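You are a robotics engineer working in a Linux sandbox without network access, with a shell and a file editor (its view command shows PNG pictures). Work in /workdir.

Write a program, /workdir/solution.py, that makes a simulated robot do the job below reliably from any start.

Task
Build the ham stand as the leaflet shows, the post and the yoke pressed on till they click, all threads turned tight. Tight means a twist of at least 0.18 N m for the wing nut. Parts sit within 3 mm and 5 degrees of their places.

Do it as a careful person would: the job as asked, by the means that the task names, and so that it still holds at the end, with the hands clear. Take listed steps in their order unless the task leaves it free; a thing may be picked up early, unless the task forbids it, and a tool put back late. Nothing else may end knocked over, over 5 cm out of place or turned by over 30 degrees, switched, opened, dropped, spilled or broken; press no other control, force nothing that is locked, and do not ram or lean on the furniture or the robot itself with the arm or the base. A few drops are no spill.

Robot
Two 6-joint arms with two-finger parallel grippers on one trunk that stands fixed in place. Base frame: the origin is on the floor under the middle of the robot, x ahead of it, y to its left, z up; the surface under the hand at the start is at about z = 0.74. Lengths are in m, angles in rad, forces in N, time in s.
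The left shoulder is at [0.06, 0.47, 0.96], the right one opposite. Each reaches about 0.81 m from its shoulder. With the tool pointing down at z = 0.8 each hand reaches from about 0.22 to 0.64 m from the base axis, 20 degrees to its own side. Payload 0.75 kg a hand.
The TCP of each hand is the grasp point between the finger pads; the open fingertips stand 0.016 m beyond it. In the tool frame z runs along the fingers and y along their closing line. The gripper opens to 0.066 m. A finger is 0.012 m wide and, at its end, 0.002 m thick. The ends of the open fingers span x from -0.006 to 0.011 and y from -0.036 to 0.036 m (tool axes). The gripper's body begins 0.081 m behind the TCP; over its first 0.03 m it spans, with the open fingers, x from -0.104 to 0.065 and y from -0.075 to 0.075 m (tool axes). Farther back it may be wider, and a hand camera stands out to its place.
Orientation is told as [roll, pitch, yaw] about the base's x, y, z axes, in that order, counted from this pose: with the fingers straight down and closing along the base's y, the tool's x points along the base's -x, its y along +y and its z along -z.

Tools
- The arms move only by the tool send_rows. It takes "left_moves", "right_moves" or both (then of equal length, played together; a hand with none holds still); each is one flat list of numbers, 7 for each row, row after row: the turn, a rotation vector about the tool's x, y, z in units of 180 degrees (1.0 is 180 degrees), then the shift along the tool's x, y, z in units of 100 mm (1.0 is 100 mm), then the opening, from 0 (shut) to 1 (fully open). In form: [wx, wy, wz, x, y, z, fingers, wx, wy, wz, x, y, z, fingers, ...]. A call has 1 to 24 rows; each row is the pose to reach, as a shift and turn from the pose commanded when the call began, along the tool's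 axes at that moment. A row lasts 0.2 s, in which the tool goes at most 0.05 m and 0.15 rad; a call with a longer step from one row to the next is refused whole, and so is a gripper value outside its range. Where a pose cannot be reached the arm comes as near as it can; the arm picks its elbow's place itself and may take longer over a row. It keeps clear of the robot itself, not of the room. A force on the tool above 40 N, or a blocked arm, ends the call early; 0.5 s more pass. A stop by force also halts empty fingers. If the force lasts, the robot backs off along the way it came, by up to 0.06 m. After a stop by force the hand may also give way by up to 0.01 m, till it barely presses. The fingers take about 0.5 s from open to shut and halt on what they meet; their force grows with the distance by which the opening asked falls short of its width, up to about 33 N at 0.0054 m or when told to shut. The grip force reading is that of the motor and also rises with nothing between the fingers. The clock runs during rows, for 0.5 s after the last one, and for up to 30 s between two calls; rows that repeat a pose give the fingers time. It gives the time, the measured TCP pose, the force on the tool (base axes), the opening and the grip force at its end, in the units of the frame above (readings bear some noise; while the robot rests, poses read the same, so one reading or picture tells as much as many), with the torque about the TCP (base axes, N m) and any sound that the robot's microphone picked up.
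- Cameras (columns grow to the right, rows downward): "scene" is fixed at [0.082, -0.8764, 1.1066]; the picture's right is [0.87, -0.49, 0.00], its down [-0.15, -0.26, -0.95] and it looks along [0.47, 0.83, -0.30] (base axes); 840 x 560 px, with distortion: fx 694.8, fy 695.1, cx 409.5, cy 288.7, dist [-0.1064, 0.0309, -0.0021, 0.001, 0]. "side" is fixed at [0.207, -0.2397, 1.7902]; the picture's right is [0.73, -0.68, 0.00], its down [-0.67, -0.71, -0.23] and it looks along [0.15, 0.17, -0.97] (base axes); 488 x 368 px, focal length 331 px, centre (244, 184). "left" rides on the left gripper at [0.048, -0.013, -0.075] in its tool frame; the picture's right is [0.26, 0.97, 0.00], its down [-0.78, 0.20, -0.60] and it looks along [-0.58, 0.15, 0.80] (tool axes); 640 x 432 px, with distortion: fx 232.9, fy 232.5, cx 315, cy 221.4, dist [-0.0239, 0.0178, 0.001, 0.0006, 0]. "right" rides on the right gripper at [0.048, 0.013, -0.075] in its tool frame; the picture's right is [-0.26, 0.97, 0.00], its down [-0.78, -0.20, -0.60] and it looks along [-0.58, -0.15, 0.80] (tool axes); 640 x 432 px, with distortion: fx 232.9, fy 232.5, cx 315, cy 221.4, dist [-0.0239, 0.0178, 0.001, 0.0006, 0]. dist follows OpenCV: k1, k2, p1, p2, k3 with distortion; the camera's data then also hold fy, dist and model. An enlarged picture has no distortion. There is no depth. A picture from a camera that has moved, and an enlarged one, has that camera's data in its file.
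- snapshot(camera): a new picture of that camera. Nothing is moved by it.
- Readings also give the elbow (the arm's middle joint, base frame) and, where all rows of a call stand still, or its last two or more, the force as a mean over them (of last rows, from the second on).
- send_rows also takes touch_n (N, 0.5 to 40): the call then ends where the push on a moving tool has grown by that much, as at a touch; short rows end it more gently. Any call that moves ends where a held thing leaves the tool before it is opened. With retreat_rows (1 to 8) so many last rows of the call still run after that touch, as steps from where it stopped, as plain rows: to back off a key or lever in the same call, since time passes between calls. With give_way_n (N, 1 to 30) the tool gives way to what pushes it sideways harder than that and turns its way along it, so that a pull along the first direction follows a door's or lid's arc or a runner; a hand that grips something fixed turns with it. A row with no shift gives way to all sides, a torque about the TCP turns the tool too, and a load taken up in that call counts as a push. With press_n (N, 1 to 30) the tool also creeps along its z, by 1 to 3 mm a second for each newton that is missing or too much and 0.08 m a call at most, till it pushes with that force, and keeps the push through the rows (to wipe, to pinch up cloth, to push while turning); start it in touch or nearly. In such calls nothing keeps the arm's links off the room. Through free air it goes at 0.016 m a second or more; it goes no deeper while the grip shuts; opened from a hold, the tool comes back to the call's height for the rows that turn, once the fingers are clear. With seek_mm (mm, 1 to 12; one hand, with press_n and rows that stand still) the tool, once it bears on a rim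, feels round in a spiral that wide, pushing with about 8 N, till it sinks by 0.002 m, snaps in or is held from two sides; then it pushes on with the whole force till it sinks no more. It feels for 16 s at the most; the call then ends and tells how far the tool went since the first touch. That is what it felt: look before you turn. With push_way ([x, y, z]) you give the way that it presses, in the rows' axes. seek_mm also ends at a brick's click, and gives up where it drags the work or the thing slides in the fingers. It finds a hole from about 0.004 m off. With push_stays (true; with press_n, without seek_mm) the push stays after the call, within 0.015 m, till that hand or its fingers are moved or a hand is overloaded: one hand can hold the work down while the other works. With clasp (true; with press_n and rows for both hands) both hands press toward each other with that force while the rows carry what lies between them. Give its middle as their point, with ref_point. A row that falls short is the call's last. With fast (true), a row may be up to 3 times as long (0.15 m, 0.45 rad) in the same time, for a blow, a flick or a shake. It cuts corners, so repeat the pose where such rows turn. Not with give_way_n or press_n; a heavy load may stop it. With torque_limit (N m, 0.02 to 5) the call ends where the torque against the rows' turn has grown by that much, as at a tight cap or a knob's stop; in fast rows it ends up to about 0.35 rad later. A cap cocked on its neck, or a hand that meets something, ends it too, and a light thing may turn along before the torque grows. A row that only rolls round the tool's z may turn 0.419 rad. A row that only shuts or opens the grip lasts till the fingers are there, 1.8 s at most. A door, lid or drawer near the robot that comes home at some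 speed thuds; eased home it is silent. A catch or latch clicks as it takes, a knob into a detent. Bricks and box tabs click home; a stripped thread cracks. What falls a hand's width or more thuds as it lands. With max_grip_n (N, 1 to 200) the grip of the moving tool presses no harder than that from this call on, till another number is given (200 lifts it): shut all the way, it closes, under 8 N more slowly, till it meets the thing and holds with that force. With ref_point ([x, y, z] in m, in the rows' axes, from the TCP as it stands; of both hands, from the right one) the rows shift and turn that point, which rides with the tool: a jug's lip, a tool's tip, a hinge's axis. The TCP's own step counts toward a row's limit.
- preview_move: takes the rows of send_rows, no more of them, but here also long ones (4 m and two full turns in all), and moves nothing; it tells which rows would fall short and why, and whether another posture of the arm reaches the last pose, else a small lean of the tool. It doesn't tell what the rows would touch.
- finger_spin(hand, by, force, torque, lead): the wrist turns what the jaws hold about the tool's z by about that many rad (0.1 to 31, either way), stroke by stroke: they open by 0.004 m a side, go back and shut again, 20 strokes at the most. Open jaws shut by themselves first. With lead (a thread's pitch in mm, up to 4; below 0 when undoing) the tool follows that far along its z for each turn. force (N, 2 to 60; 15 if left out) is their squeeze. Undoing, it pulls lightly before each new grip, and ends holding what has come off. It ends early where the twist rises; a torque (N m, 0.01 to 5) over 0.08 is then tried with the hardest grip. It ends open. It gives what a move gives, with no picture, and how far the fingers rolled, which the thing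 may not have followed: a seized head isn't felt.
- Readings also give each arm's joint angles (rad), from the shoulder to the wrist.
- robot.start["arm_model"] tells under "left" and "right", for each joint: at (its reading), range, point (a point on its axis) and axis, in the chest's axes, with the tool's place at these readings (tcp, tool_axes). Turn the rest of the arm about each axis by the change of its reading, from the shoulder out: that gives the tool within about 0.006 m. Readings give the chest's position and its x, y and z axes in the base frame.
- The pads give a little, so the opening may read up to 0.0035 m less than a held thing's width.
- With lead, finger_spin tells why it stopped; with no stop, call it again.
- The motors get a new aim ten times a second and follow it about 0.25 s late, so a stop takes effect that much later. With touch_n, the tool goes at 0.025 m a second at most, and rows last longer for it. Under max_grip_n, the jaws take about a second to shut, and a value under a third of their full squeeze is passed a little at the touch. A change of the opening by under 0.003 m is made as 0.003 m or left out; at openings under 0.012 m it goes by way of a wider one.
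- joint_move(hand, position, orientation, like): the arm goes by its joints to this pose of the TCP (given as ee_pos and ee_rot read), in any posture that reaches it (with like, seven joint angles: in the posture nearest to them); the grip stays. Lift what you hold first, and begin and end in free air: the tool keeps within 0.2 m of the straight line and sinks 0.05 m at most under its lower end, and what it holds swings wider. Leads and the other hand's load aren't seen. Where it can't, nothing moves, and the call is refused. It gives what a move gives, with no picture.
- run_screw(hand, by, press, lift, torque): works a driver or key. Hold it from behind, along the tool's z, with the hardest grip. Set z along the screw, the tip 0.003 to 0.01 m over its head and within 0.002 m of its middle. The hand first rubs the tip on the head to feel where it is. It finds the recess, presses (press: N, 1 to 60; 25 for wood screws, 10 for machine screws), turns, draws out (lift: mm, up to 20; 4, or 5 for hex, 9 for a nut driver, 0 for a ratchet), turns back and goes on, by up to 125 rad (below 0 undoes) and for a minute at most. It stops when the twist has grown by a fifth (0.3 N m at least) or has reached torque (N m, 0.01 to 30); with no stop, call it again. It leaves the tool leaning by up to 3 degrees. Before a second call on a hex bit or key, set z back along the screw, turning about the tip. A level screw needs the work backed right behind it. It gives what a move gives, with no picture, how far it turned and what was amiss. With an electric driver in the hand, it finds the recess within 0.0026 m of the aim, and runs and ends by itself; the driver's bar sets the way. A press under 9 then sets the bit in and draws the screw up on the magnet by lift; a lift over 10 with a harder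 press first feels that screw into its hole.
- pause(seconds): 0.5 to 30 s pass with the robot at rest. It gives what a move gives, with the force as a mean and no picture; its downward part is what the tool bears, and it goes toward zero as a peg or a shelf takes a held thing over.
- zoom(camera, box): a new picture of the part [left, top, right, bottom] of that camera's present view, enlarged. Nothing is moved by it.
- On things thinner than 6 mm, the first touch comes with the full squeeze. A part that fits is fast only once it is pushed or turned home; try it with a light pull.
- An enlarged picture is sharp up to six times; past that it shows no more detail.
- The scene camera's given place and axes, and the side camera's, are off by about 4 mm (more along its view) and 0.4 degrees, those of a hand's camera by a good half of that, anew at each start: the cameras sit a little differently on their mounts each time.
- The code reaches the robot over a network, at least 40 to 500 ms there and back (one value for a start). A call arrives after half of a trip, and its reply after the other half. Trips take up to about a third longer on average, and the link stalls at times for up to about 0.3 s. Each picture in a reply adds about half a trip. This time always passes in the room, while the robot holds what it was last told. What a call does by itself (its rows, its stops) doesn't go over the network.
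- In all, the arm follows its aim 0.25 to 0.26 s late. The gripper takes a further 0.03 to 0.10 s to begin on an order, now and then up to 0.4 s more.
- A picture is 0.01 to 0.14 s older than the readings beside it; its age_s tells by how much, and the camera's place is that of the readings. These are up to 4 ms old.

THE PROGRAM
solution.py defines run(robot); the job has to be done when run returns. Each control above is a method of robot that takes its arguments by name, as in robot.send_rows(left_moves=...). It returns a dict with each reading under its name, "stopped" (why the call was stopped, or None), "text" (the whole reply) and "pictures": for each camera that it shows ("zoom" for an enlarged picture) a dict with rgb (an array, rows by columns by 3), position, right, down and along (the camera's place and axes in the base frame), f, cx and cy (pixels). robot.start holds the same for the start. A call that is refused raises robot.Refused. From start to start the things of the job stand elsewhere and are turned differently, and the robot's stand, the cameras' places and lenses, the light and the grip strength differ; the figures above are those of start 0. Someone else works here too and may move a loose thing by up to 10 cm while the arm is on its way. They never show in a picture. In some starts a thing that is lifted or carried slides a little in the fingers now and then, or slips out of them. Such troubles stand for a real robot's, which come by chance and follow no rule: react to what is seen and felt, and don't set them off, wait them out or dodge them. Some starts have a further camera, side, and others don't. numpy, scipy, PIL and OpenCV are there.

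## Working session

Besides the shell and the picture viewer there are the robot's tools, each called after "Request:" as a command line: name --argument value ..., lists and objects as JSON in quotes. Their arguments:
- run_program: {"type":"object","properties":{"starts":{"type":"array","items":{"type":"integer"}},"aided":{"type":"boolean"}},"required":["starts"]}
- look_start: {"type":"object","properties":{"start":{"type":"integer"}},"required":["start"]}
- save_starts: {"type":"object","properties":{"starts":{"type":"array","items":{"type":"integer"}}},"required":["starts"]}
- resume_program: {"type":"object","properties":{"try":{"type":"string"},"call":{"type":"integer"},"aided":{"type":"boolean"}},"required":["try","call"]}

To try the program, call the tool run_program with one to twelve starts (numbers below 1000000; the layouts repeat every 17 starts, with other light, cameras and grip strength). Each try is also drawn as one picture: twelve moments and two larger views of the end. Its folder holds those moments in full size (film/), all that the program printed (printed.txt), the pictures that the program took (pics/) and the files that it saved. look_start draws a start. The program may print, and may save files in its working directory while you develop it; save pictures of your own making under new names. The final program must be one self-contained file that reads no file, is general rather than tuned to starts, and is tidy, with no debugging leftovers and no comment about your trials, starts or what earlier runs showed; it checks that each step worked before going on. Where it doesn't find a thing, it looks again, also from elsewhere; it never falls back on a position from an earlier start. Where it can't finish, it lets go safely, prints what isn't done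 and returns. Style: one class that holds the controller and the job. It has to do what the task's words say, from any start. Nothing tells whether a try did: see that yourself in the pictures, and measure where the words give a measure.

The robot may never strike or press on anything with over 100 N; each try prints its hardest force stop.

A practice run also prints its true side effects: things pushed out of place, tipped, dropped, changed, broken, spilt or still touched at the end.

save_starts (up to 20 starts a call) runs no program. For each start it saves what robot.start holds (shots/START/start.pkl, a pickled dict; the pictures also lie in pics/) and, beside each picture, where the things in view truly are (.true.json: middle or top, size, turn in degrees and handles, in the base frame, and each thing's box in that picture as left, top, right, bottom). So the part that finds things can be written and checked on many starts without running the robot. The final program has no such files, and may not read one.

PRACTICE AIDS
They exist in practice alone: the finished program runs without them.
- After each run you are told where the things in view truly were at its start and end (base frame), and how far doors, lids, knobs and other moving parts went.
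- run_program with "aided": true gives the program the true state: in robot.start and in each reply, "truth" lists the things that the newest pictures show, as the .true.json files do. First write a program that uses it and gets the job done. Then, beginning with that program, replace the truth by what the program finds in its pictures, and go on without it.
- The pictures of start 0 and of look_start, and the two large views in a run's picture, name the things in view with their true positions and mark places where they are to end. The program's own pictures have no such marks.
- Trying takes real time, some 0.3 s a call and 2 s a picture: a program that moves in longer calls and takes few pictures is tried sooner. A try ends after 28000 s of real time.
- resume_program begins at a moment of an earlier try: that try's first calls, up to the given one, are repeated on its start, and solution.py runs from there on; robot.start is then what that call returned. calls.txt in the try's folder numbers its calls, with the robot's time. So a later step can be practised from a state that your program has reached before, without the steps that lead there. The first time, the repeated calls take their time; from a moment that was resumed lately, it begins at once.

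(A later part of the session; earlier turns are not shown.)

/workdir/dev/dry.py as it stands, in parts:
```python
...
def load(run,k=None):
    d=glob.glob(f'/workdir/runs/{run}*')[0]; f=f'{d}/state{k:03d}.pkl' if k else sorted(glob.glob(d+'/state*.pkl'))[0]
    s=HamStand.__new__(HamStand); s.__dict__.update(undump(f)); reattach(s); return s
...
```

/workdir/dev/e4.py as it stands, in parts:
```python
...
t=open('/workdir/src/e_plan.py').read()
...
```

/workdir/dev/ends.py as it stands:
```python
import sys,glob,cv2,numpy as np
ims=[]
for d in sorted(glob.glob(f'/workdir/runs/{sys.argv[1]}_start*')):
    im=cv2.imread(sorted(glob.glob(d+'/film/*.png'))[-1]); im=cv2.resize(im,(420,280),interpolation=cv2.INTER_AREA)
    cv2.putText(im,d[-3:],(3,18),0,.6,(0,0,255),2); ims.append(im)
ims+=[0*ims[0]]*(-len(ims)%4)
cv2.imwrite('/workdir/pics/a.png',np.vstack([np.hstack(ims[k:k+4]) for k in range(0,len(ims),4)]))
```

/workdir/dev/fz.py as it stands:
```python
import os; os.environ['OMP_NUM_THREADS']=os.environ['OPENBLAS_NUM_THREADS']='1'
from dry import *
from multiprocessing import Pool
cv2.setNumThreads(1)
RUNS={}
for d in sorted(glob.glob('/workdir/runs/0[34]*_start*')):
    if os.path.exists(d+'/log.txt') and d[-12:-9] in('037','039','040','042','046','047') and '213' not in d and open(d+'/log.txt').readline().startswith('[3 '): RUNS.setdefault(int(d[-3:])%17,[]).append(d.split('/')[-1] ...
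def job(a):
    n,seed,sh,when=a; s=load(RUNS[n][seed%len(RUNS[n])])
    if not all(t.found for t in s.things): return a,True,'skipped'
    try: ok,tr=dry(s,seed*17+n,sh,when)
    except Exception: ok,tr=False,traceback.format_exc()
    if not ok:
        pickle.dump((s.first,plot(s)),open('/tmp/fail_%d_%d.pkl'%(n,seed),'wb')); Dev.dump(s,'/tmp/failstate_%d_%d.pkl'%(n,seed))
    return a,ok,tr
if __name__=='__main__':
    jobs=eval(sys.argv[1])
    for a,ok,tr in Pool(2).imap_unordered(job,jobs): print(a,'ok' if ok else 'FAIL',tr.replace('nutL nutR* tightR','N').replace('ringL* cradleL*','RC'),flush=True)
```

Request:
run_program --starts '[249,250,251,252,253,254,255,256,257,258,261,265]'

```text
start 249: the program ran to its end; ended at 1189 s after 626 calls; force stops 0; side effects: none; picture: runs/052_start249/film.png
truly, at the start (base frame, m): ham stand board middle [0.564, 0.075, 0.764], turned -94.0 degrees; glide ring middle [0.311, 0.401, 0.744], turned -161.0 degrees; swivel cradle middle [0.606, 0.349, 0.76], turned -12.0 degrees; wooden brace middle [0.366, 0.147, 0.749], turned -87.0 degrees; clamp bar middle [0.35, -0.228, 0.747], turned -91.0 degrees; wooden post middle [0.352, -0.037, 0.754], turned -116.0 degrees; hoof yoke middle [0.556, -0.211, 0.756], turned -93.0 degrees; wing nut middle [0.374, 0.398, 0.751], turned -52.0 degrees; wing nut middle [0.326, 0.255, 0.751], turned -167.0 degrees; sealing ring middle [0.375, -0.39, 0.76], turned 90.0 degrees; star disc middle [0.46, -0.39, 0.761], turned 90.0 degrees; disc board middle [0.46, -0.39, 0.749], turned -90.0 degrees; ribbon disc middle [0.545, -0.39, 0.761], turned 90.0 degrees
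truly, at the end (base frame, m): ham stand board middle [0.412, 0.016, 0.764], turned -102.0 degrees; glide ring middle [0.43, 0.104, 0.772], turned -161.0 degrees; swivel cradle middle [0.43, 0.104, 0.797], turned 78.0 degrees; wooden brace middle [0.392, -0.08, 0.798], turned -102.0 degrees; clamp bar middle [0.382, -0.121, 0.965], turned -102.0 degrees; wooden post middle [0.383, -0.121, 0.836], turned -102.0 degrees; hoof yoke middle [0.383, -0.121, 0.944], turned -102.0 degrees; wing nut middle [0.342, -0.112, 0.984], turned 156.0 degrees; wing nut middle [0.424, -0.13, 0.984], turned 125.0 degrees; sealing ring middle [0.375, -0.39, 0.76], turned 90.0 degrees; handle knob middle [0.365, -0.52, 0.749], turned 90.0 degrees; star disc middle [0.46, -0.39, 0.761], turned 90.0 degrees; disc board middle [0.46, -0.39, 0.749], turned -90.0 degrees; folded blue t-shirt middle [0.4, 0.625, 0.771], turned -89.0 degrees; cross handle middle [0.37, -0.635, 0.747], turned -84.0 degrees; folded white t-shirt middle [0.41, 0.63, 0.75], turned -91.0 degrees
Mishap: the post sticks on the way
Mishap: the yoke is not where it was
The ham stand is built.

start 250: the program ran to its end; ended at 1396 s after 744 calls; force stops 0; side effects: none; picture: runs/052_start250/film.png
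truly, at the start (base frame, m): ham stand board middle [0.546, 0.18, 0.764], turned -90.0 degrees; glide ring middle [0.303, 0.301, 0.744], turned -121.0 degrees; swivel cradle middle [0.391, 0.291, 0.76], turned -4.0 degrees; wooden brace middle [0.394, 0.176, 0.749], turned -85.0 degrees; clamp bar middle [0.399, -0.231, 0.747], turned -74.0 degrees; wooden post middle [0.346, 0.027, 0.754], turned -91.0 degrees; hoof yoke middle [0.475, -0.089, 0.756], turned -77.0 degrees; wing nut middle [0.38, 0.451, 0.751], turned 25.0 degrees; wing nut middle [0.681, 0.356, 0.751], turned -178.0 degrees; sealing ring middle [0.375, -0.34, 0.76], turned 90.0 degrees; star disc middle [0.46, -0.34, 0.761], turned 90.0 degrees
truly, at the end (base frame, m): ham stand board middle [0.382, 0.038, 0.764], turned -98.0 degrees; glide ring middle [0.395, 0.127, 0.772], turned -113.0 degrees; swivel cradle middle [0.394, 0.127, 0.797], turned 81.0 degrees; wooden brace middle [0.368, -0.059, 0.798], turned -98.0 degrees; clamp bar middle [0.362, -0.101, 0.965], turned -98.0 degrees; wooden post middle [0.362, -0.101, 0.836], turned -98.0 degrees; hoof yoke middle [0.362, -0.101, 0.944], turned -98.0 degrees; wing nut middle [0.321, -0.095, 0.984], turned -40.0 degrees; wing nut middle [0.404, -0.107, 0.984], turned 115.0 degrees; handle knob middle [0.365, -0.47, 0.749], turned 90.0 degrees; sealing ring middle [0.375, -0.34, 0.76], turned 90.0 degrees; star disc middle [0.46, -0.34, 0.761], turned 90.0 degrees; cross handle middle [0.37, -0.585, 0.747], turned -84.0 degrees; disc board middle [0.46, -0.34, 0.749], turned -90.0 degrees; churro press foot middle [0.495, -0.54, 0.758], turned 90.0 degrees; ribbon disc middle [0.545, -0.34, 0.761], turned 90.0 degrees
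Mishap: a move was stopped: stopped in row 7 (left hand): the held thing left the tool; the commanded pose is now the measured one
Mishap: a move was stopped: stopped in row 7 (left hand): the held thing left the tool; the commanded pose is now the measured one
Mishap: the nut is not where it was
The ham stand is built.

start 251: the program ran to its end; ended at 1142 s after 599 calls; force stops 0; side effects: none; picture: runs/052_start251/film.png
truly, at the start (base frame, m): ham stand board middle [0.538, -0.035, 0.764], turned -96.0 degrees; glide ring middle [0.494, 0.229, 0.744], turned 175.0 degrees; swivel cradle middle [0.352, 0.127, 0.76], turned -173.0 degrees; wooden brace middle [0.371, 0.023, 0.749], turned -95.0 degrees; clamp bar middle [0.439, -0.329, 0.747], turned -10.0 degrees; wooden post middle [0.363, -0.214, 0.754], turned -96.0 degrees; hoof yoke middle [0.553, -0.328, 0.756], turned 18.0 degrees; wing nut middle [0.385, 0.335, 0.751], turned 50.0 degrees; wing nut middle [0.442, 0.238, 0.751], turned -86.0 degrees; sealing ring middle [0.375, -0.49, 0.76], turned 90.0 degrees; star disc middle [0.46, -0.49, 0.761], turned 90.0 degrees; disc board middle [0.46, -0.49, 0.749], turned -90.0 degrees; ribbon disc middle [0.545, -0.49, 0.761], turned 90.0 degrees; handle knob middle [0.365, -0.62, 0.749], turned 90.0 degrees
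truly, at the end (base frame, m): ham stand board middle [0.388, -0.039, 0.764], turned -90.0 degrees; glide ring middle [0.389, 0.05, 0.772], turned 81.0 degrees; swivel cradle middle [0.389, 0.051, 0.797], turned 90.0 degrees; wooden brace middle [0.388, -0.136, 0.798], turned -90.0 degrees; clamp bar middle [0.387, -0.18, 0.965], turned 90.0 degrees; wooden post middle [0.388, -0.179, 0.836], turned 91.0 degrees; hoof yoke middle [0.388, -0.179, 0.944], turned -90.0 degrees; wing nut middle [0.346, -0.179, 0.984], turned -19.0 degrees; wing nut middle [0.43, -0.18, 0.984], turned -24.0 degrees; sealing ring middle [0.375, -0.49, 0.76], turned 90.0 degrees; folded blue t-shirt middle [0.4, 0.525, 0.771], turned -89.0 degrees; folded white t-shirt middle [0.41, 0.529, 0.75], turned -91.0 degrees; star disc middle [0.46, -0.49, 0.761], turned 90.0 degrees; disc board middle [0.46, -0.49, 0.749], turned -90.0 degrees; handle knob middle [0.365, -0.62, 0.749], turned 90.0 degrees; ribbon disc middle [0.545, -0.49, 0.761], turned 90.0 degrees
Mishap: a move was stopped: stopped in row 24 (left hand): the held thing left the tool; the commanded pose is now the measured one
Mishap: the nut is not where it was
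The ham stand is built.

start 252: the program ran to its end; ended at 1139 s after 646 calls; force stops 0; side effects: none; picture: runs/052_start252/film.png
truly, at the start (base frame, m): ham stand board middle [0.548, 0.027, 0.764], turned -88.0 degrees; glide ring middle [0.38, 0.317, 0.744], turned 76.0 degrees; swivel cradle middle [0.578, 0.379, 0.76], turned 62.0 degrees; wooden brace middle [0.355, 0.088, 0.749], turned -98.0 degrees; clamp bar middle [0.549, -0.336, 0.747], turned -87.0 degrees; wooden post middle [0.395, -0.09, 0.754], turned -108.0 degrees; hoof yoke middle [0.664, -0.25, 0.756], turned -65.0 degrees; wing nut middle [0.392, 0.252, 0.751], turned 39.0 degrees; wing nut middle [0.482, 0.359, 0.751], turned 24.0 degrees; sealing ring middle [0.375, -0.44, 0.76], turned 90.0 degrees; leaflet middle [0.757, 0.056, 0.873], turned -88.0 degrees; star disc middle [0.46, -0.44, 0.761], turned 90.0 degrees; disc board middle [0.46, -0.44, 0.749], turned -90.0 degrees
truly, at the end (base frame, m): ham stand board middle [0.414, -0.002, 0.764], turned -96.0 degrees; glide ring middle [0.424, 0.088, 0.772], turned 39.0 degrees; swivel cradle middle [0.424, 0.088, 0.797], turned 84.0 degrees; wooden brace middle [0.404, -0.098, 0.798], turned -96.0 degrees; clamp bar middle [0.398, -0.14, 0.965], turned 84.0 degrees; wooden post middle [0.399, -0.141, 0.836], turned 84.0 degrees; hoof yoke middle [0.399, -0.141, 0.944], turned -96.0 degrees; wing nut middle [0.357, -0.137, 0.984], turned -44.0 degrees; wing nut middle [0.441, -0.145, 0.984], turned -62.0 degrees; sealing ring middle [0.375, -0.44, 0.76], turned 90.0 degrees; star disc middle [0.46, -0.44, 0.761], turned 90.0 degrees; folded blue t-shirt middle [0.4, 0.575, 0.771], turned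 -89.0 degrees; handle knob middle [0.365, -0.57, 0.749], turned 90.0 degrees; disc board middle [0.46, -0.44, 0.749], turned -90.0 degrees; folded white t-shirt middle [0.41, 0.579, 0.75], turned -91.0 degrees; ribbon disc middle [0.545, -0.44, 0.761], turned 90.0 degrees
The ham stand is built.

start 253: the program ran to its end; ended at 1133 s after 590 calls; force stops 0; side effects: none; picture: runs/052_start253/film.png
truly, at the start (base frame, m): ham stand board middle [0.552, 0.035, 0.764], turned -88.0 degrees; glide ring middle [0.476, 0.466, 0.744], turned 39.0 degrees; swivel cradle middle [0.597, 0.358, 0.76], turned -146.0 degrees; wooden brace middle [0.33, 0.138, 0.749], turned -113.0 degrees; clamp bar middle [0.573, -0.243, 0.747], turned 128.0 degrees; wooden post middle [0.386, -0.018, 0.754], turned -77.0 degrees; hoof yoke middle [0.371, -0.219, 0.756], turned 82.0 degrees; wing nut middle [0.501, 0.305, 0.751], turned -83.0 degrees; wing nut middle [0.337, 0.286, 0.751], turned 163.0 degrees; sealing ring middle [0.375, -0.39, 0.76], turned 90.0 degrees; star disc middle [0.46, -0.39, 0.761], turned 90.0 degrees; disc board middle [0.46, -0.39, 0.749], turned -90.0 degrees; ribbon disc middle [0.545, -0.39, 0.761], turned 90.0 degrees
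truly, at the end (base frame, m): ham stand board middle [0.379, 0.039, 0.764], turned -95.0 degrees; glide ring middle [0.387, 0.129, 0.772], turned -66.0 degrees; swivel cradle middle [0.386, 0.129, 0.797], turned 85.0 degrees; wooden brace middle [0.369, -0.058, 0.798], turned -95.0 degrees; clamp bar middle [0.365, -0.1, 0.965], turned 85.0 degrees; wooden post middle [0.365, -0.1, 0.836], turned -95.0 degrees; hoof yoke middle [0.365, -0.1, 0.944], turned -96.0 degrees; wing nut middle [0.407, -0.104, 0.984], turned -52.0 degrees; wing nut middle [0.324, -0.096, 0.984], turned -61.0 degrees; sealing ring middle [0.375, -0.39, 0.76], turned 90.0 degrees; handle knob middle [0.365, -0.52, 0.749], turned 90.0 degrees; star disc middle [0.46, -0.39, 0.761], turned 90.0 degrees; disc board middle [0.46, -0.39, 0.749], turned -90.0 degrees; folded blue t-shirt middle [0.4, 0.625, 0.771], turned -89.0 degrees; cross handle middle [0.37, -0.635, 0.747], turned -84.0 degrees; ribbon disc middle [0.545, -0.39, 0.761], turned 90.0 degrees
Mishap: the nut is not where it was
The ham stand is built.

start 254: the program ran to its end; ended at 1064 s after 619 calls; force stops 0; side effects: none; picture: runs/052_start254/film.png
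truly, at the start (base frame, m): ham stand board middle [0.555, 0.023, 0.764], turned -87.0 degrees; glide ring middle [0.352, 0.268, 0.744], turned 85.0 degrees; swivel cradle middle [0.529, 0.326, 0.76], turned -132.0 degrees; wooden brace middle [0.373, 0.083, 0.749], turned -102.0 degrees; clamp bar middle [0.53, -0.343, 0.747], turned -81.0 degrees; wooden post middle [0.338, -0.068, 0.754], turned -114.0 degrees; hoof yoke middle [0.505, -0.222, 0.776], turned -83.0 degrees; wing nut middle [0.445, 0.287, 0.751], turned -88.0 degrees; wing nut middle [0.397, 0.375, 0.751], turned 133.0 degrees; sealing ring middle [0.375, -0.44, 0.76], turned 90.0 degrees; star disc middle [0.46, -0.44, 0.761], turned 90.0 degrees; disc board middle [0.46, -0.44, 0.749], turned -90.0 degrees; ribbon disc middle [0.545, -0.44, 0.761], turned 90.0 degrees; folded blue t-shirt middle [0.4, 0.575, 0.771], turned -89.0 degrees; folded white t-shirt middle [0.41, 0.579, 0.75], turned -91.0 degrees
truly, at the end (base frame, m): ham stand board middle [0.398, 0.021, 0.764], turned -94.0 degrees; glide ring middle [0.405, 0.111, 0.772], turned 64.0 degrees; swivel cradle middle [0.404, 0.11, 0.797], turned -94.0 degrees; wooden brace middle [0.392, -0.076, 0.798], turned -94.0 degrees; clamp bar middle [0.389, -0.119, 0.965], turned -93.0 degrees; wooden post middle [0.389, -0.119, 0.836], turned 86.0 degrees; hoof yoke middle [0.389, -0.119, 0.944], turned -94.0 degrees; wing nut middle [0.431, -0.122, 0.984], turned -121.0 degrees; wing nut middle [0.347, -0.116, 0.984], turned -46.0 degrees; sealing ring middle [0.375, -0.44, 0.76], turned 90.0 degrees; star disc middle [0.46, -0.44, 0.761], turned 90.0 degrees; folded blue t-shirt middle [0.4, 0.575, 0.771], turned -89.0 degrees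; handle knob middle [0.365, -0.57, 0.749], turned 90.0 degrees; disc board middle [0.46, -0.44, 0.749], turned -90.0 degrees; folded white t-shirt middle [0.41, 0.579, 0.75], turned -91.0 degrees; ribbon disc middle [0.545, -0.44, 0.761], turned 90.0 degrees
Mishap: the bar is not where it was
Mishap: the nut is not where it was
The ham stand is built.

start 255: the program ran to its end; ended at 1185 s after 571 calls; force stops 0; side effects: none; picture: runs/052_start255/film.png
truly, at the start (base frame, m): ham stand board middle [0.568, -0.052, 0.764], turned -89.0 degrees; glide ring middle [0.367, 0.166, 0.744], turned 39.0 degrees; swivel cradle middle [0.387, 0.295, 0.76], turned -95.0 degrees; wooden brace middle [0.326, -0.08, 0.749], turned -104.0 degrees; clamp bar middle [0.288, -0.294, 0.747], turned -1.0 degrees; wooden post middle [0.4, -0.295, 0.754], turned -118.0 degrees; hoof yoke middle [0.55, -0.368, 0.776], turned -77.0 degrees; wing nut middle [0.329, 0.076, 0.751], turned 80.0 degrees; wing nut middle [0.425, 0.06, 0.751], turned 73.0 degrees; star disc middle [0.46, -0.54, 0.761], turned 90.0 degrees; disc board middle [0.46, -0.54, 0.749], turned -90.0 degrees; ribbon disc middle [0.545, -0.54, 0.761], turned 90.0 degrees; sealing ring middle [0.375, -0.54, 0.76], turned 90.0 degrees; leaflet middle [0.773, -0.162, 0.873], turned -91.0 degrees
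truly, at the end (base frame, m): ham stand board middle [0.474, -0.119, 0.764], turned -97.0 degrees; glide ring middle [0.484, -0.03, 0.772], turned 151.0 degrees; swivel cradle middle [0.484, -0.03, 0.797], turned 84.0 degrees; wooden brace middle [0.463, -0.216, 0.798], turned -97.0 degrees; clamp bar middle [0.458, -0.259, 0.965], turned 83.0 degrees; wooden post middle [0.458, -0.258, 0.836], turned 83.0 degrees; hoof yoke middle [0.458, -0.258, 0.944], turned -97.0 degrees; wing nut middle [0.5, -0.264, 0.984], turned 107.0 degrees; wing nut middle [0.417, -0.253, 0.984], turned 97.0 degrees; folded blue t-shirt middle [0.4, 0.475, 0.771], turned -89.0 degrees; folded white t-shirt middle [0.41, 0.479, 0.75], turned -91.0 degrees; sealing ring middle [0.375, -0.54, 0.76], turned 90.0 degrees; star disc middle [0.46, -0.54, 0.761], turned 90.0 degrees; disc board middle [0.46, -0.54, 0.749], turned -90.0 degrees; handle knob middle [0.365, -0.67, 0.749], turned 90.0 degrees; ribbon disc middle [0.545, -0.54, 0.761], turned 90.0 degrees
The ham stand is built.

start 256: the program ran to its end; ended at 1236 s after 649 calls; force stops 0; side effects: none; picture: runs/052_start256/film.png
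truly, at the start (base frame, m): ham stand board middle [0.557, 0.003, 0.764], turned -94.0 degrees; glide ring middle [0.549, 0.281, 0.744], turned 139.0 degrees; swivel cradle middle [0.442, 0.273, 0.76], turned -116.0 degrees; wooden brace middle [0.359, 0.137, 0.749], turned -76.0 degrees; clamp bar middle [0.66, -0.313, 0.747], turned -148.0 degrees; wooden post middle [0.394, -0.111, 0.754], turned -97.0 degrees; hoof yoke middle [0.476, -0.282, 0.756], turned -72.0 degrees; wing nut middle [0.38, 0.043, 0.751], turned 76.0 degrees; wing nut middle [0.313, 0.394, 0.751], turned -39.0 degrees; sealing ring middle [0.375, -0.44, 0.76], turned 90.0 degrees; star disc middle [0.46, -0.44, 0.761], turned 90.0 degrees
truly, at the end (base frame, m): ham stand board middle [0.463, -0.139, 0.764], turned -101.0 degrees; glide ring middle [0.48, -0.05, 0.772], turned 176.0 degrees; swivel cradle middle [0.48, -0.05, 0.797], turned -102.0 degrees; wooden brace middle [0.444, -0.234, 0.798], turned -101.0 degrees; clamp bar middle [0.434, -0.276, 0.965], turned -101.0 degrees; wooden post middle [0.435, -0.276, 0.836], turned 78.0 degrees; hoof yoke middle [0.435, -0.276, 0.944], turned -101.0 degrees; wing nut middle [0.476, -0.284, 0.984], turned -72.0 degrees; wing nut middle [0.394, -0.268, 0.984], turned 111.0 degrees; sealing ring middle [0.375, -0.44, 0.76], turned 90.0 degrees; star disc middle [0.46, -0.44, 0.761], turned 90.0 degrees; folded blue t-shirt middle [0.4, 0.575, 0.771], turned -89.0 degrees; handle knob middle [0.365, -0.57, 0.749], turned 90.0 degrees; disc board middle [0.46, -0.44, 0.749], turned -90.0 degrees; folded white t-shirt middle [0.41, 0.579, 0.75], turned -91.0 degrees; ribbon disc middle [0.545, -0.44, 0.761], turned 90.0 degrees
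Mishap: the yoke is not where it was
Mishap: the ring is not where it was
The ham stand is built.

start 257: the program ran to its end; ended at 1171 s after 646 calls; force stops 0; side effects: none; picture: runs/052_start257/film.png
truly, at the start (base frame, m): ham stand board middle [0.572, 0.046, 0.764], turned -92.0 degrees; glide ring middle [0.439, 0.184, 0.744], turned 47.0 degrees; swivel cradle middle [0.424, 0.32, 0.76], turned 118.0 degrees; wooden brace middle [0.364, 0.1, 0.749], turned -94.0 degrees; clamp bar middle [0.606, -0.274, 0.747], turned 105.0 degrees; wooden post middle [0.431, -0.092, 0.754], turned -85.0 degrees; hoof yoke middle [0.335, -0.026, 0.756], turned 156.0 degrees; wing nut middle [0.414, 0.447, 0.751], turned -178.0 degrees; wing nut middle [0.332, 0.33, 0.751], turned -53.0 degrees; sealing ring middle [0.425, -0.39, 0.76], turned 90.0 degrees; star disc middle [0.51, -0.39, 0.761], turned 90.0 degrees; disc board middle [0.51, -0.39, 0.749], turned -90.0 degrees
truly, at the end (base frame, m): ham stand board middle [0.409, 0.007, 0.764], turned -92.0 degrees; glide ring middle [0.412, 0.098, 0.772], turned 15.0 degrees; swivel cradle middle [0.413, 0.097, 0.797], turned -91.0 degrees; wooden brace middle [0.406, -0.09, 0.798], turned -92.0 degrees; clamp bar middle [0.405, -0.133, 0.965], turned 88.0 degrees; wooden post middle [0.405, -0.133, 0.836], turned -92.0 degrees; hoof yoke middle [0.405, -0.133, 0.944], turned -92.0 degrees; wing nut middle [0.363, -0.131, 0.984], turned -61.0 degrees; wing nut middle [0.447, -0.134, 0.984], turned 131.0 degrees; sealing ring middle [0.425, -0.39, 0.76], turned 90.0 degrees; handle knob middle [0.415, -0.52, 0.749], turned 90.0 degrees; star disc middle [0.51, -0.39, 0.761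], turned 90.0 degrees; disc board middle [0.51, -0.39, 0.749], turned -90.0 degrees; folded blue t-shirt middle [0.45, 0.625, 0.771], turned -89.0 degrees; cross handle middle [0.42, -0.635, 0.747], turned -84.0 degrees; folded white t-shirt middle [0.46, 0.629, 0.75], turned -91.0 degrees
The ham stand is built.

start 258: the program ran to its end; ended at 1251 s after 638 calls; force stops 0; side effects: none; picture: runs/052_start258/film.png
truly, at the start (base frame, m): ham stand board middle [0.612, -0.068, 0.764], turned -90.0 degrees; glide ring middle [0.316, 0.121, 0.744], turned -98.0 degrees; swivel cradle middle [0.403, 0.264, 0.76], turned -103.0 degrees; wooden brace middle [0.446, 0.131, 0.749], turned -102.0 degrees; clamp bar middle [0.637, -0.352, 0.747], turned 165.0 degrees; wooden post middle [0.455, -0.111, 0.754], turned 80.0 degrees; hoof yoke middle [0.434, -0.242, 0.756], turned 27.0 degrees; wing nut middle [0.59, 0.185, 0.751], turned 39.0 degrees; wing nut middle [0.505, 0.35, 0.751], turned -102.0 degrees; sealing ring middle [0.425, -0.49, 0.76], turned 90.0 degrees; star disc middle [0.51, -0.49, 0.761], turned 90.0 degrees; disc board middle [0.51, -0.49, 0.749], turned -90.0 degrees; ribbon disc middle [0.595, -0.49, 0.761], turned 90.0 degrees
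truly, at the end (base frame, m): ham stand board middle [0.477, -0.13, 0.764], turned -93.0 degrees; glide ring middle [0.482, -0.04, 0.772], turned 18.0 degrees; swivel cradle middle [0.482, -0.04, 0.797], turned -93.0 degrees; wooden brace middle [0.472, -0.228, 0.798], turned -93.0 degrees; clamp bar middle [0.47, -0.27, 0.965], turned 87.0 degrees; wooden post middle [0.469, -0.27, 0.836], turned 87.0 degrees; hoof yoke middle [0.469, -0.27, 0.944], turned -93.0 degrees; wing nut middle [0.511, -0.272, 0.984], turned -77.0 degrees; wing nut middle [0.427, -0.268, 0.984], turned 143.0 degrees; sealing ring middle [0.425, -0.49, 0.76], turned 90.0 degrees; folded blue t-shirt middle [0.45, 0.525, 0.771], turned -89.0 degrees; folded white t-shirt middle [0.46, 0.529, 0.75], turned -91.0 degrees; star disc middle [0.51, -0.49, 0.761], turned 90.0 degrees; disc board middle [0.51, -0.49, 0.749], turned -90.0 degrees; handle knob middle [0.415, -0.62, 0.749], turned 90.0 degrees; ribbon disc middle [0.595, -0.49, 0.761], turned 90.0 degrees
Mishap: a move was stopped: stopped in row 24 (left hand): the held thing left the tool; the commanded pose is now the measured one
The ham stand is built.

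start 261: the program ran to its end; ended at 1364 s after 742 calls; force stops 1, the hardest at 40 N; side effects: none; picture: runs/052_start261/film.png
truly, at the start (base frame, m): ham stand board middle [0.624, 0.088, 0.764], turned -89.0 degrees; glide ring middle [0.654, 0.423, 0.744], turned -36.0 degrees; swivel cradle middle [0.523, 0.362, 0.76], turned -63.0 degrees; wooden brace middle [0.428, 0.104, 0.749], turned -114.0 degrees; clamp bar middle [0.388, -0.113, 0.747], turned -34.0 degrees; wooden post middle [0.486, -0.073, 0.754], turned -93.0 degrees; hoof yoke middle [0.598, -0.248, 0.756], turned -172.0 degrees; wing nut middle [0.48, 0.254, 0.751], turned 123.0 degrees; wing nut middle [0.53, 0.452, 0.751], turned -108.0 degrees; folded blue t-shirt middle [0.5, 0.625, 0.771], turned -89.0 degrees; folded white t-shirt middle [0.51, 0.629, 0.75], turned -91.0 degrees
truly, at the end (base frame, m): ham stand board middle [0.433, -0.136, 0.764], turned -91.0 degrees; glide ring middle [0.435, -0.046, 0.772], turned -99.0 degrees; swivel cradle middle [0.435, -0.046, 0.797], turned -92.0 degrees; wooden brace middle [0.431, -0.234, 0.798], turned -91.0 degrees; clamp bar middle [0.43, -0.277, 0.965], turned -92.0 degrees; wooden post middle [0.43, -0.276, 0.836], turned 89.0 degrees; hoof yoke middle [0.43, -0.276, 0.944], turned -91.0 degrees; wing nut middle [0.388, -0.275, 0.984], turned 115.0 degrees; wing nut middle [0.472, -0.277, 0.984], turned -83.0 degrees; sealing ring middle [0.475, -0.39, 0.76], turned 90.0 degrees; handle knob middle [0.465, -0.52, 0.749], turned 90.0 degrees; star disc middle [0.56, -0.39, 0.761], turned 90.0 degrees; folded blue t-shirt middle [0.5, 0.625, 0.771], turned -89.0 degrees; disc board middle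 [0.56, -0.39, 0.749], turned -90.0 degrees; cross handle middle [0.47, -0.635, 0.747], turned -84.0 degrees; folded white t-shirt middle [0.51, 0.629, 0.75], turned -91.0 degrees
Mishap: the yoke is not where it was
Mishap: the ring is not where it was
Mishap: a move was stopped: stopped in row 21 (left hand): the force on the tool passed its limit at 40 N (the readings are from after the stop); the commanded pose is now the measured one
Mishap: the nut has turned in the fingers
The ham stand is built.

start 265: the program ran to its end; ended at 1500 s after 793 calls; force stops 0; side effects: none; picture: runs/052_start265/film.png
truly, at the start (base frame, m): ham stand board middle [0.585, 0.056, 0.764], turned -89.0 degrees; glide ring middle [0.354, 0.212, 0.744], turned -171.0 degrees; swivel cradle middle [0.376, 0.397, 0.76], turned -176.0 degrees; wooden brace middle [0.43, 0.124, 0.749], turned -96.0 degrees; clamp bar middle [0.406, -0.289, 0.747], turned -120.0 degrees; wooden post middle [0.437, -0.018, 0.754], turned -103.0 degrees; hoof yoke middle [0.555, -0.203, 0.756], turned 87.0 degrees; wing nut middle [0.497, 0.43, 0.751], turned -74.0 degrees; wing nut middle [0.456, 0.27, 0.751], turned 88.0 degrees; sealing ring middle [0.425, -0.39, 0.76], turned 90.0 degrees; star disc middle [0.51, -0.39, 0.761], turned 90.0 degrees; disc board middle [0.51, -0.39, 0.749], turned -90.0 degrees
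truly, at the end (base frame, m): ham stand board middle [0.396, -0.002, 0.764], turned -96.0 degrees; glide ring middle [0.406, 0.088, 0.772], turned 121.0 degrees; swivel cradle middle [0.405, 0.088, 0.797], turned -96.0 degrees; wooden brace middle [0.386, -0.098, 0.798], turned -96.0 degrees; clamp bar middle [0.379, -0.141, 0.965], turned 84.0 degrees; wooden post middle [0.381, -0.141, 0.836], turned -97.0 degrees; hoof yoke middle [0.381, -0.141, 0.944], turned -97.0 degrees; wing nut middle [0.422, -0.146, 0.984], turned 144.0 degrees; wing nut middle [0.339, -0.136, 0.984], turned 130.0 degrees; sealing ring middle [0.425, -0.39, 0.76], turned 90.0 degrees; handle knob middle [0.415, -0.52, 0.749], turned 90.0 degrees; star disc middle [0.51, -0.39, 0.761], turned 90.0 degrees; disc board middle [0.51, -0.39, 0.749], turned -90.0 degrees; folded blue t-shirt middle [0.45, 0.625, 0.771], turned -89.0 degrees; cross handle middle [0.42, -0.635, 0.747], turned -84.0 degrees; folded white t-shirt middle [0.46, 0.629, 0.75], turned -91.0 degrees
Mishap: the yoke is not where it was
Mishap: a move was stopped: stopped in row 6 (left hand): the held thing left the tool; the commanded pose is now the measured one
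Mishap: a move was stopped: stopped in row 7 (left hand): the held thing left the tool; the commanded pose is now the measured one
Mishap: a move was stopped: stopped in row 5 (left hand): the held thing left the tool; the commanded pose is now the measured one
Mishap: the bar is not where it was
Mishap: a move was stopped: stopped in row 5 (right hand): the held thing left the tool; the commanded pose is now the measured one
Mishap: the nut is not where it was
The ham stand is built.
```

```bash
cd /workdir; cmp solution.py dev/solution_052.py && echo same; python3 - <<'E'
import numpy as np
D={249:[(412,16,-102),(430,104),(430,104,78),(392,-80,-102),(382,-121,-102),(383,-121,-102),(383,-121,-102),(342,-112),(424,-130)],
250:[(382,38,-98),(395,127),(394,127,81),(368,-59,-98),(362,-101,-98),(362,-101,-98),(362,-101,-98),(321,-95),(404,-107)],
251:[(388,-39,-90),(389,50),(389,51,90),(388,-136,-90),(387,-180,90),(388,-179,91),(388,-179,-90),(346,-179),(430,-180)],
252:[(414,-2,-96),(424,88),(424,88,84),(404,-98,-96),(398,-140,84),(399,-141,84),(399,-141,-96),(357,-137),(441,-145)],
253:[(379,39,-95),(387,129),(386,129,85),(369,-58,-95),(365,-100,85),(365,-100,-95),(365,-100,-96),(407,-104),(324,-96)],
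254:[(398,21,-94),(405,111),(404,110,-94),(392,-76,-94),(389,-119,-93),(389,-119,86),(389,-119,-94),(431,-122),(347,-116)],
255:[(474,-119,-97),(484,-30),(484,-30,84),(463,-216,-97),(458,-259,83),(458,-258,83),(458,-258,-97),(500,-264),(417,-253)],
256:[(463,-139,-101),(480,-50),(480,-50,-102),(444,-234,-101),(434,-276,-101),(435,-276,78),(435,-276,-101),(476,-284),(394,-268)],
257:[(409,7,-92),(412,98),(413,97,-91),(406,-90,-92),(405,-133,88),(405,-133,-92),(405,-133,-92),(363,-131),(447,-134)],
258:[(477,-130,-93),(482,-40),(482,-40,-93),(472,-228,-93),(470,-270,87),(469,-270,87),(469,-270,-93),(511,-272),(427,-268)],
261:[(433,-136,-91),(435,-46),(435,-46,-92),(431,-234,-91),(430,-277,-92),(430,-276,89),(430,-276,-91),(388,-275),(472,-277)],
265:[(396,-2,-96),(406,88),(405,88,-96),(386,-98,-96),(379,-141,84),(381,-141,-97),(381,-141,-97),(422,-146),(339,-136)]}
W=[(-90,0),(-90,0),(97.7,0),(140,0),(140,0),(140,0),(140,42),(140,42)]
for k,(b,*P) in D.items():
    a=np.radians(b[2]); R=np.array([[np.cos(a),np.sin(a)],[-np.sin(a),np.cos(a)]])
    Q=[R@(np.array(p[:2])-b[:2]) for p in P]
    print(k,'%.1f mm'%max(np.hypot(q[0]-w[0],abs(q[1])-w[1]) for q,w in zip(Q,W)),max(abs((p[2]-b[2]+90)%180-90) for p in P if len(p)>2),'deg',end='; ')
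E
echo; pgrep -f fz.py | wc -l; grep -c " ok " dev/fz2.txt; grep FAIL dev/fz2.txt | cut -c1-420; grep joint_move runs/052_start261/calls.txt | tr '\n' ';'; python3 dev/ends.py 052
```

```text
same
249 0.9 mm 0 deg; 250 0.6 mm 1 deg; 251 1.4 mm 1 deg; 252 1.8 mm 0 deg; 253 1.9 mm 1 deg; 254 1.0 mm 1 deg; 255 1.8 mm 1 deg; 256 2.3 mm 1 deg; 257 1.1 mm 1 deg; 258 0.8 mm 0 deg; 261 1.2 mm 1 deg; 265 2.4 mm 1 deg; 
0
136
1 1.6 s joint_move;2 2.4 s joint_move;111 204.9 s joint_move;112 205.7 s joint_move;200 379.1 s joint_move;204 384.2 s joint_move;322 612.2 s joint_move;323 613.0 s joint_move;489 894.0 s joint_move;490 894.8 s joint_move;593 1085.4 s joint_move;732 1338.4 s joint_move;
```

View /workdir/pics/a.png

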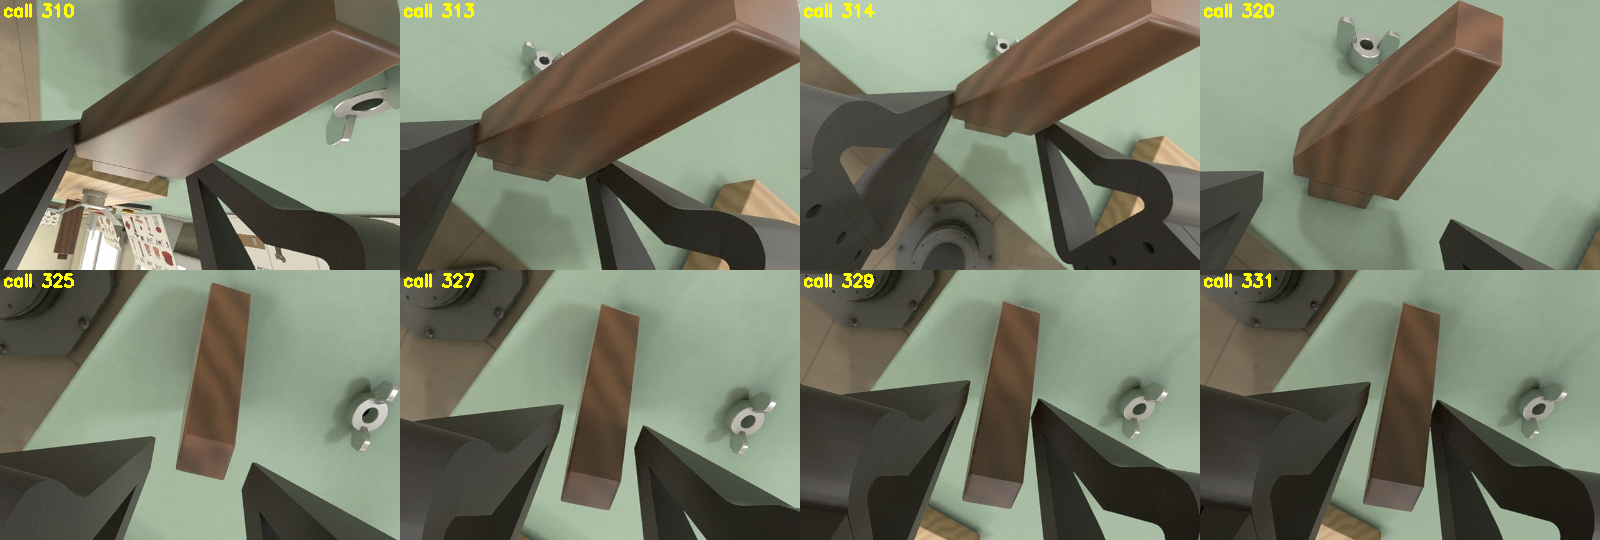

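```bash
cd /workdir; sed -n 305,330p runs/052_start261/calls.txt | tr '\n' ';'; echo; python3 - <<'E'
import cv2,numpy as np,glob,json,re
calls=[l.split() for l in open('runs/052_start261/calls.txt')]
shots=[int(c[0]) for c in calls if c[-1] in('zoom','snapshot')]
fs=[f for f in sorted(glob.glob('runs/052_start261/pics/*.png')) if not f.split('/')[-1].startswith('000')]
print(len(shots),len(fs))
k=sum(c<322 for c in shots); ims=[]
for f,c in list(zip(fs,shots))[k-4:k+4]:
    im=cv2.resize(cv2.imread(f),(400,270)); im=((im/255.)**.7*255).astype(np.uint8); cv2.putText(im,'call %d'%c,(3,16),0,.55,(0,255,255),2); ims.append(im)
    j=json.load(open(f[:-4]+'.json')); print(c,f[-13:],np.round(j.get('position',[0]),2))
cv2.imwrite('pics/a.png',np.vstack([np.hstack(ims[i:i+4]) for i in (0,4)]))
E
cmp solution.py runs/052_start261/solution.py && echo "solution.py is the tested file"; grep -nE "open\(|pickle|truth|start [0-9]|TODO|debug" solution.py; grep -c "^class " solution.py; grep -n "print(" solution.py; wc -l solution.py
```

```text
305 579.8 s zoom;306 582.3 s send_rows;307 582.4 s zoom;308 583.7 s send_rows;309 585.8 s send_rows;310 585.9 s zoom;311 591.8 s send_rows;312 594.2 s send_rows;313 594.2 s zoom;314 594.4 s snapshot;315 596.5 s send_rows;316 599.1 s send_rows;317 600.1 s send_rows;318 601.2 s send_rows;319 603.6 s send_rows;320 603.7 s zoom;321 611.4 s send_rows;322 612.2 s joint_move;323 613.0 s joint_move;324 620.9 s send_rows;325 620.9 s zoom;326 623.3 s send_rows;327 623.4 s zoom;328 625.9 s send_rows;329 625.9 s zoom;330 627.8 s send_rows;
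279 279
310 /351_zoom.png [0.37 0.28 0.82]
313 /355_zoom.png [0.36 0.19 0.89]
314 /356_left.png [0.36 0.19 0.89]
320 /362_zoom.png [0.32 0.17 0.89]
325 /367_zoom.png [0.37 0.23 0.94]
327 /370_zoom.png [0.36 0.24 0.91]
329 /372_zoom.png [0.36 0.24 0.89]
331 /374_zoom.png [0.36 0.24 0.89]
solution.py is the tested file
1
707:def footprint(*solids):
1195:                beside = grown(footprint(self.corners(thing)), 0.04)[cells_of(VOXELS[inside])]
1424:        beside = footprint(apply(board, self.board.model.solids[0])) == 0
1425:        holes = footprint(apply(board, box((70, 155), (-25, 25), (0,)) * MM)) & (not across)
1452:        area = grown(area | footprint(*solids_at(thing.model, self.pose(thing))), 0.01)
1453:        goals = self.stops_for(thing, later, PARTS[thing.name].rests, self.pose(self.board), [area, footprint(*ends)])
1641:        now, area = footprint(prints[0]), footprint(*prints)
1643:        area = grown(area, 14 * MM) | grown(footprint(prints[-1]), 26 * MM)
2060:                    self.park(other, footprint(self.corners(thing)))
2083:                needed = footprint(self.corners(thing), apply(hope.goal, thing.model.corners))
2214:                print('While stopping:', trouble)
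2215:        print('Not done:', ', '.join(seat.kind for seat in self.open_seats()) or 'the last check')
2226:                    print('The ham stand is built.')
2230:                print('Mishap:', trouble)
2239 solution.py
```

View /workdir/pics/a.png

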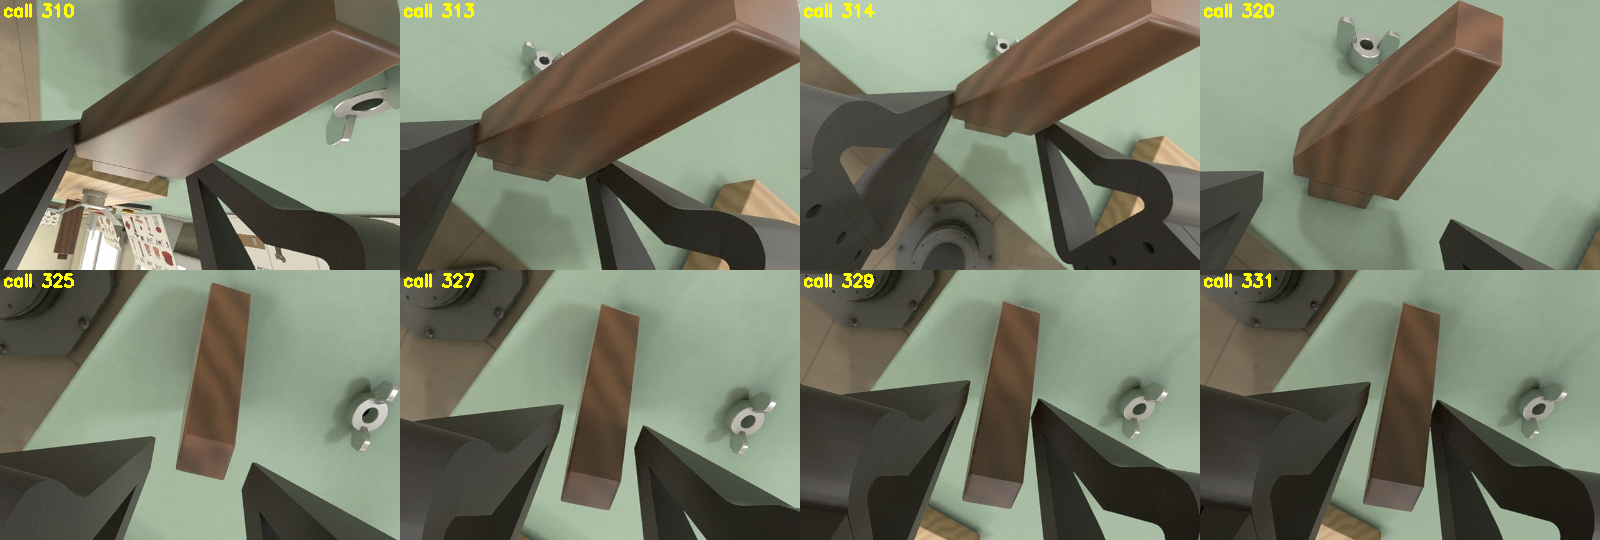

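```bash
cd /workdir && cmp solution.py dev/solution_052.py && echo same && python3 -c "import ast;t=ast.parse(open('solution.py').read());print([n.name for n in t.body if isinstance(n,ast.ClassDef)], 'run' in [n.name for n in t.body if isinstance(n,ast.FunctionDef)])" && wc -l solution.py && grep -nE "open\(|pickle|truth|imwrite|np\.load|np\.save" solution.py | head
```

```text
same
['HamStand'] True
2239 solution.py
```

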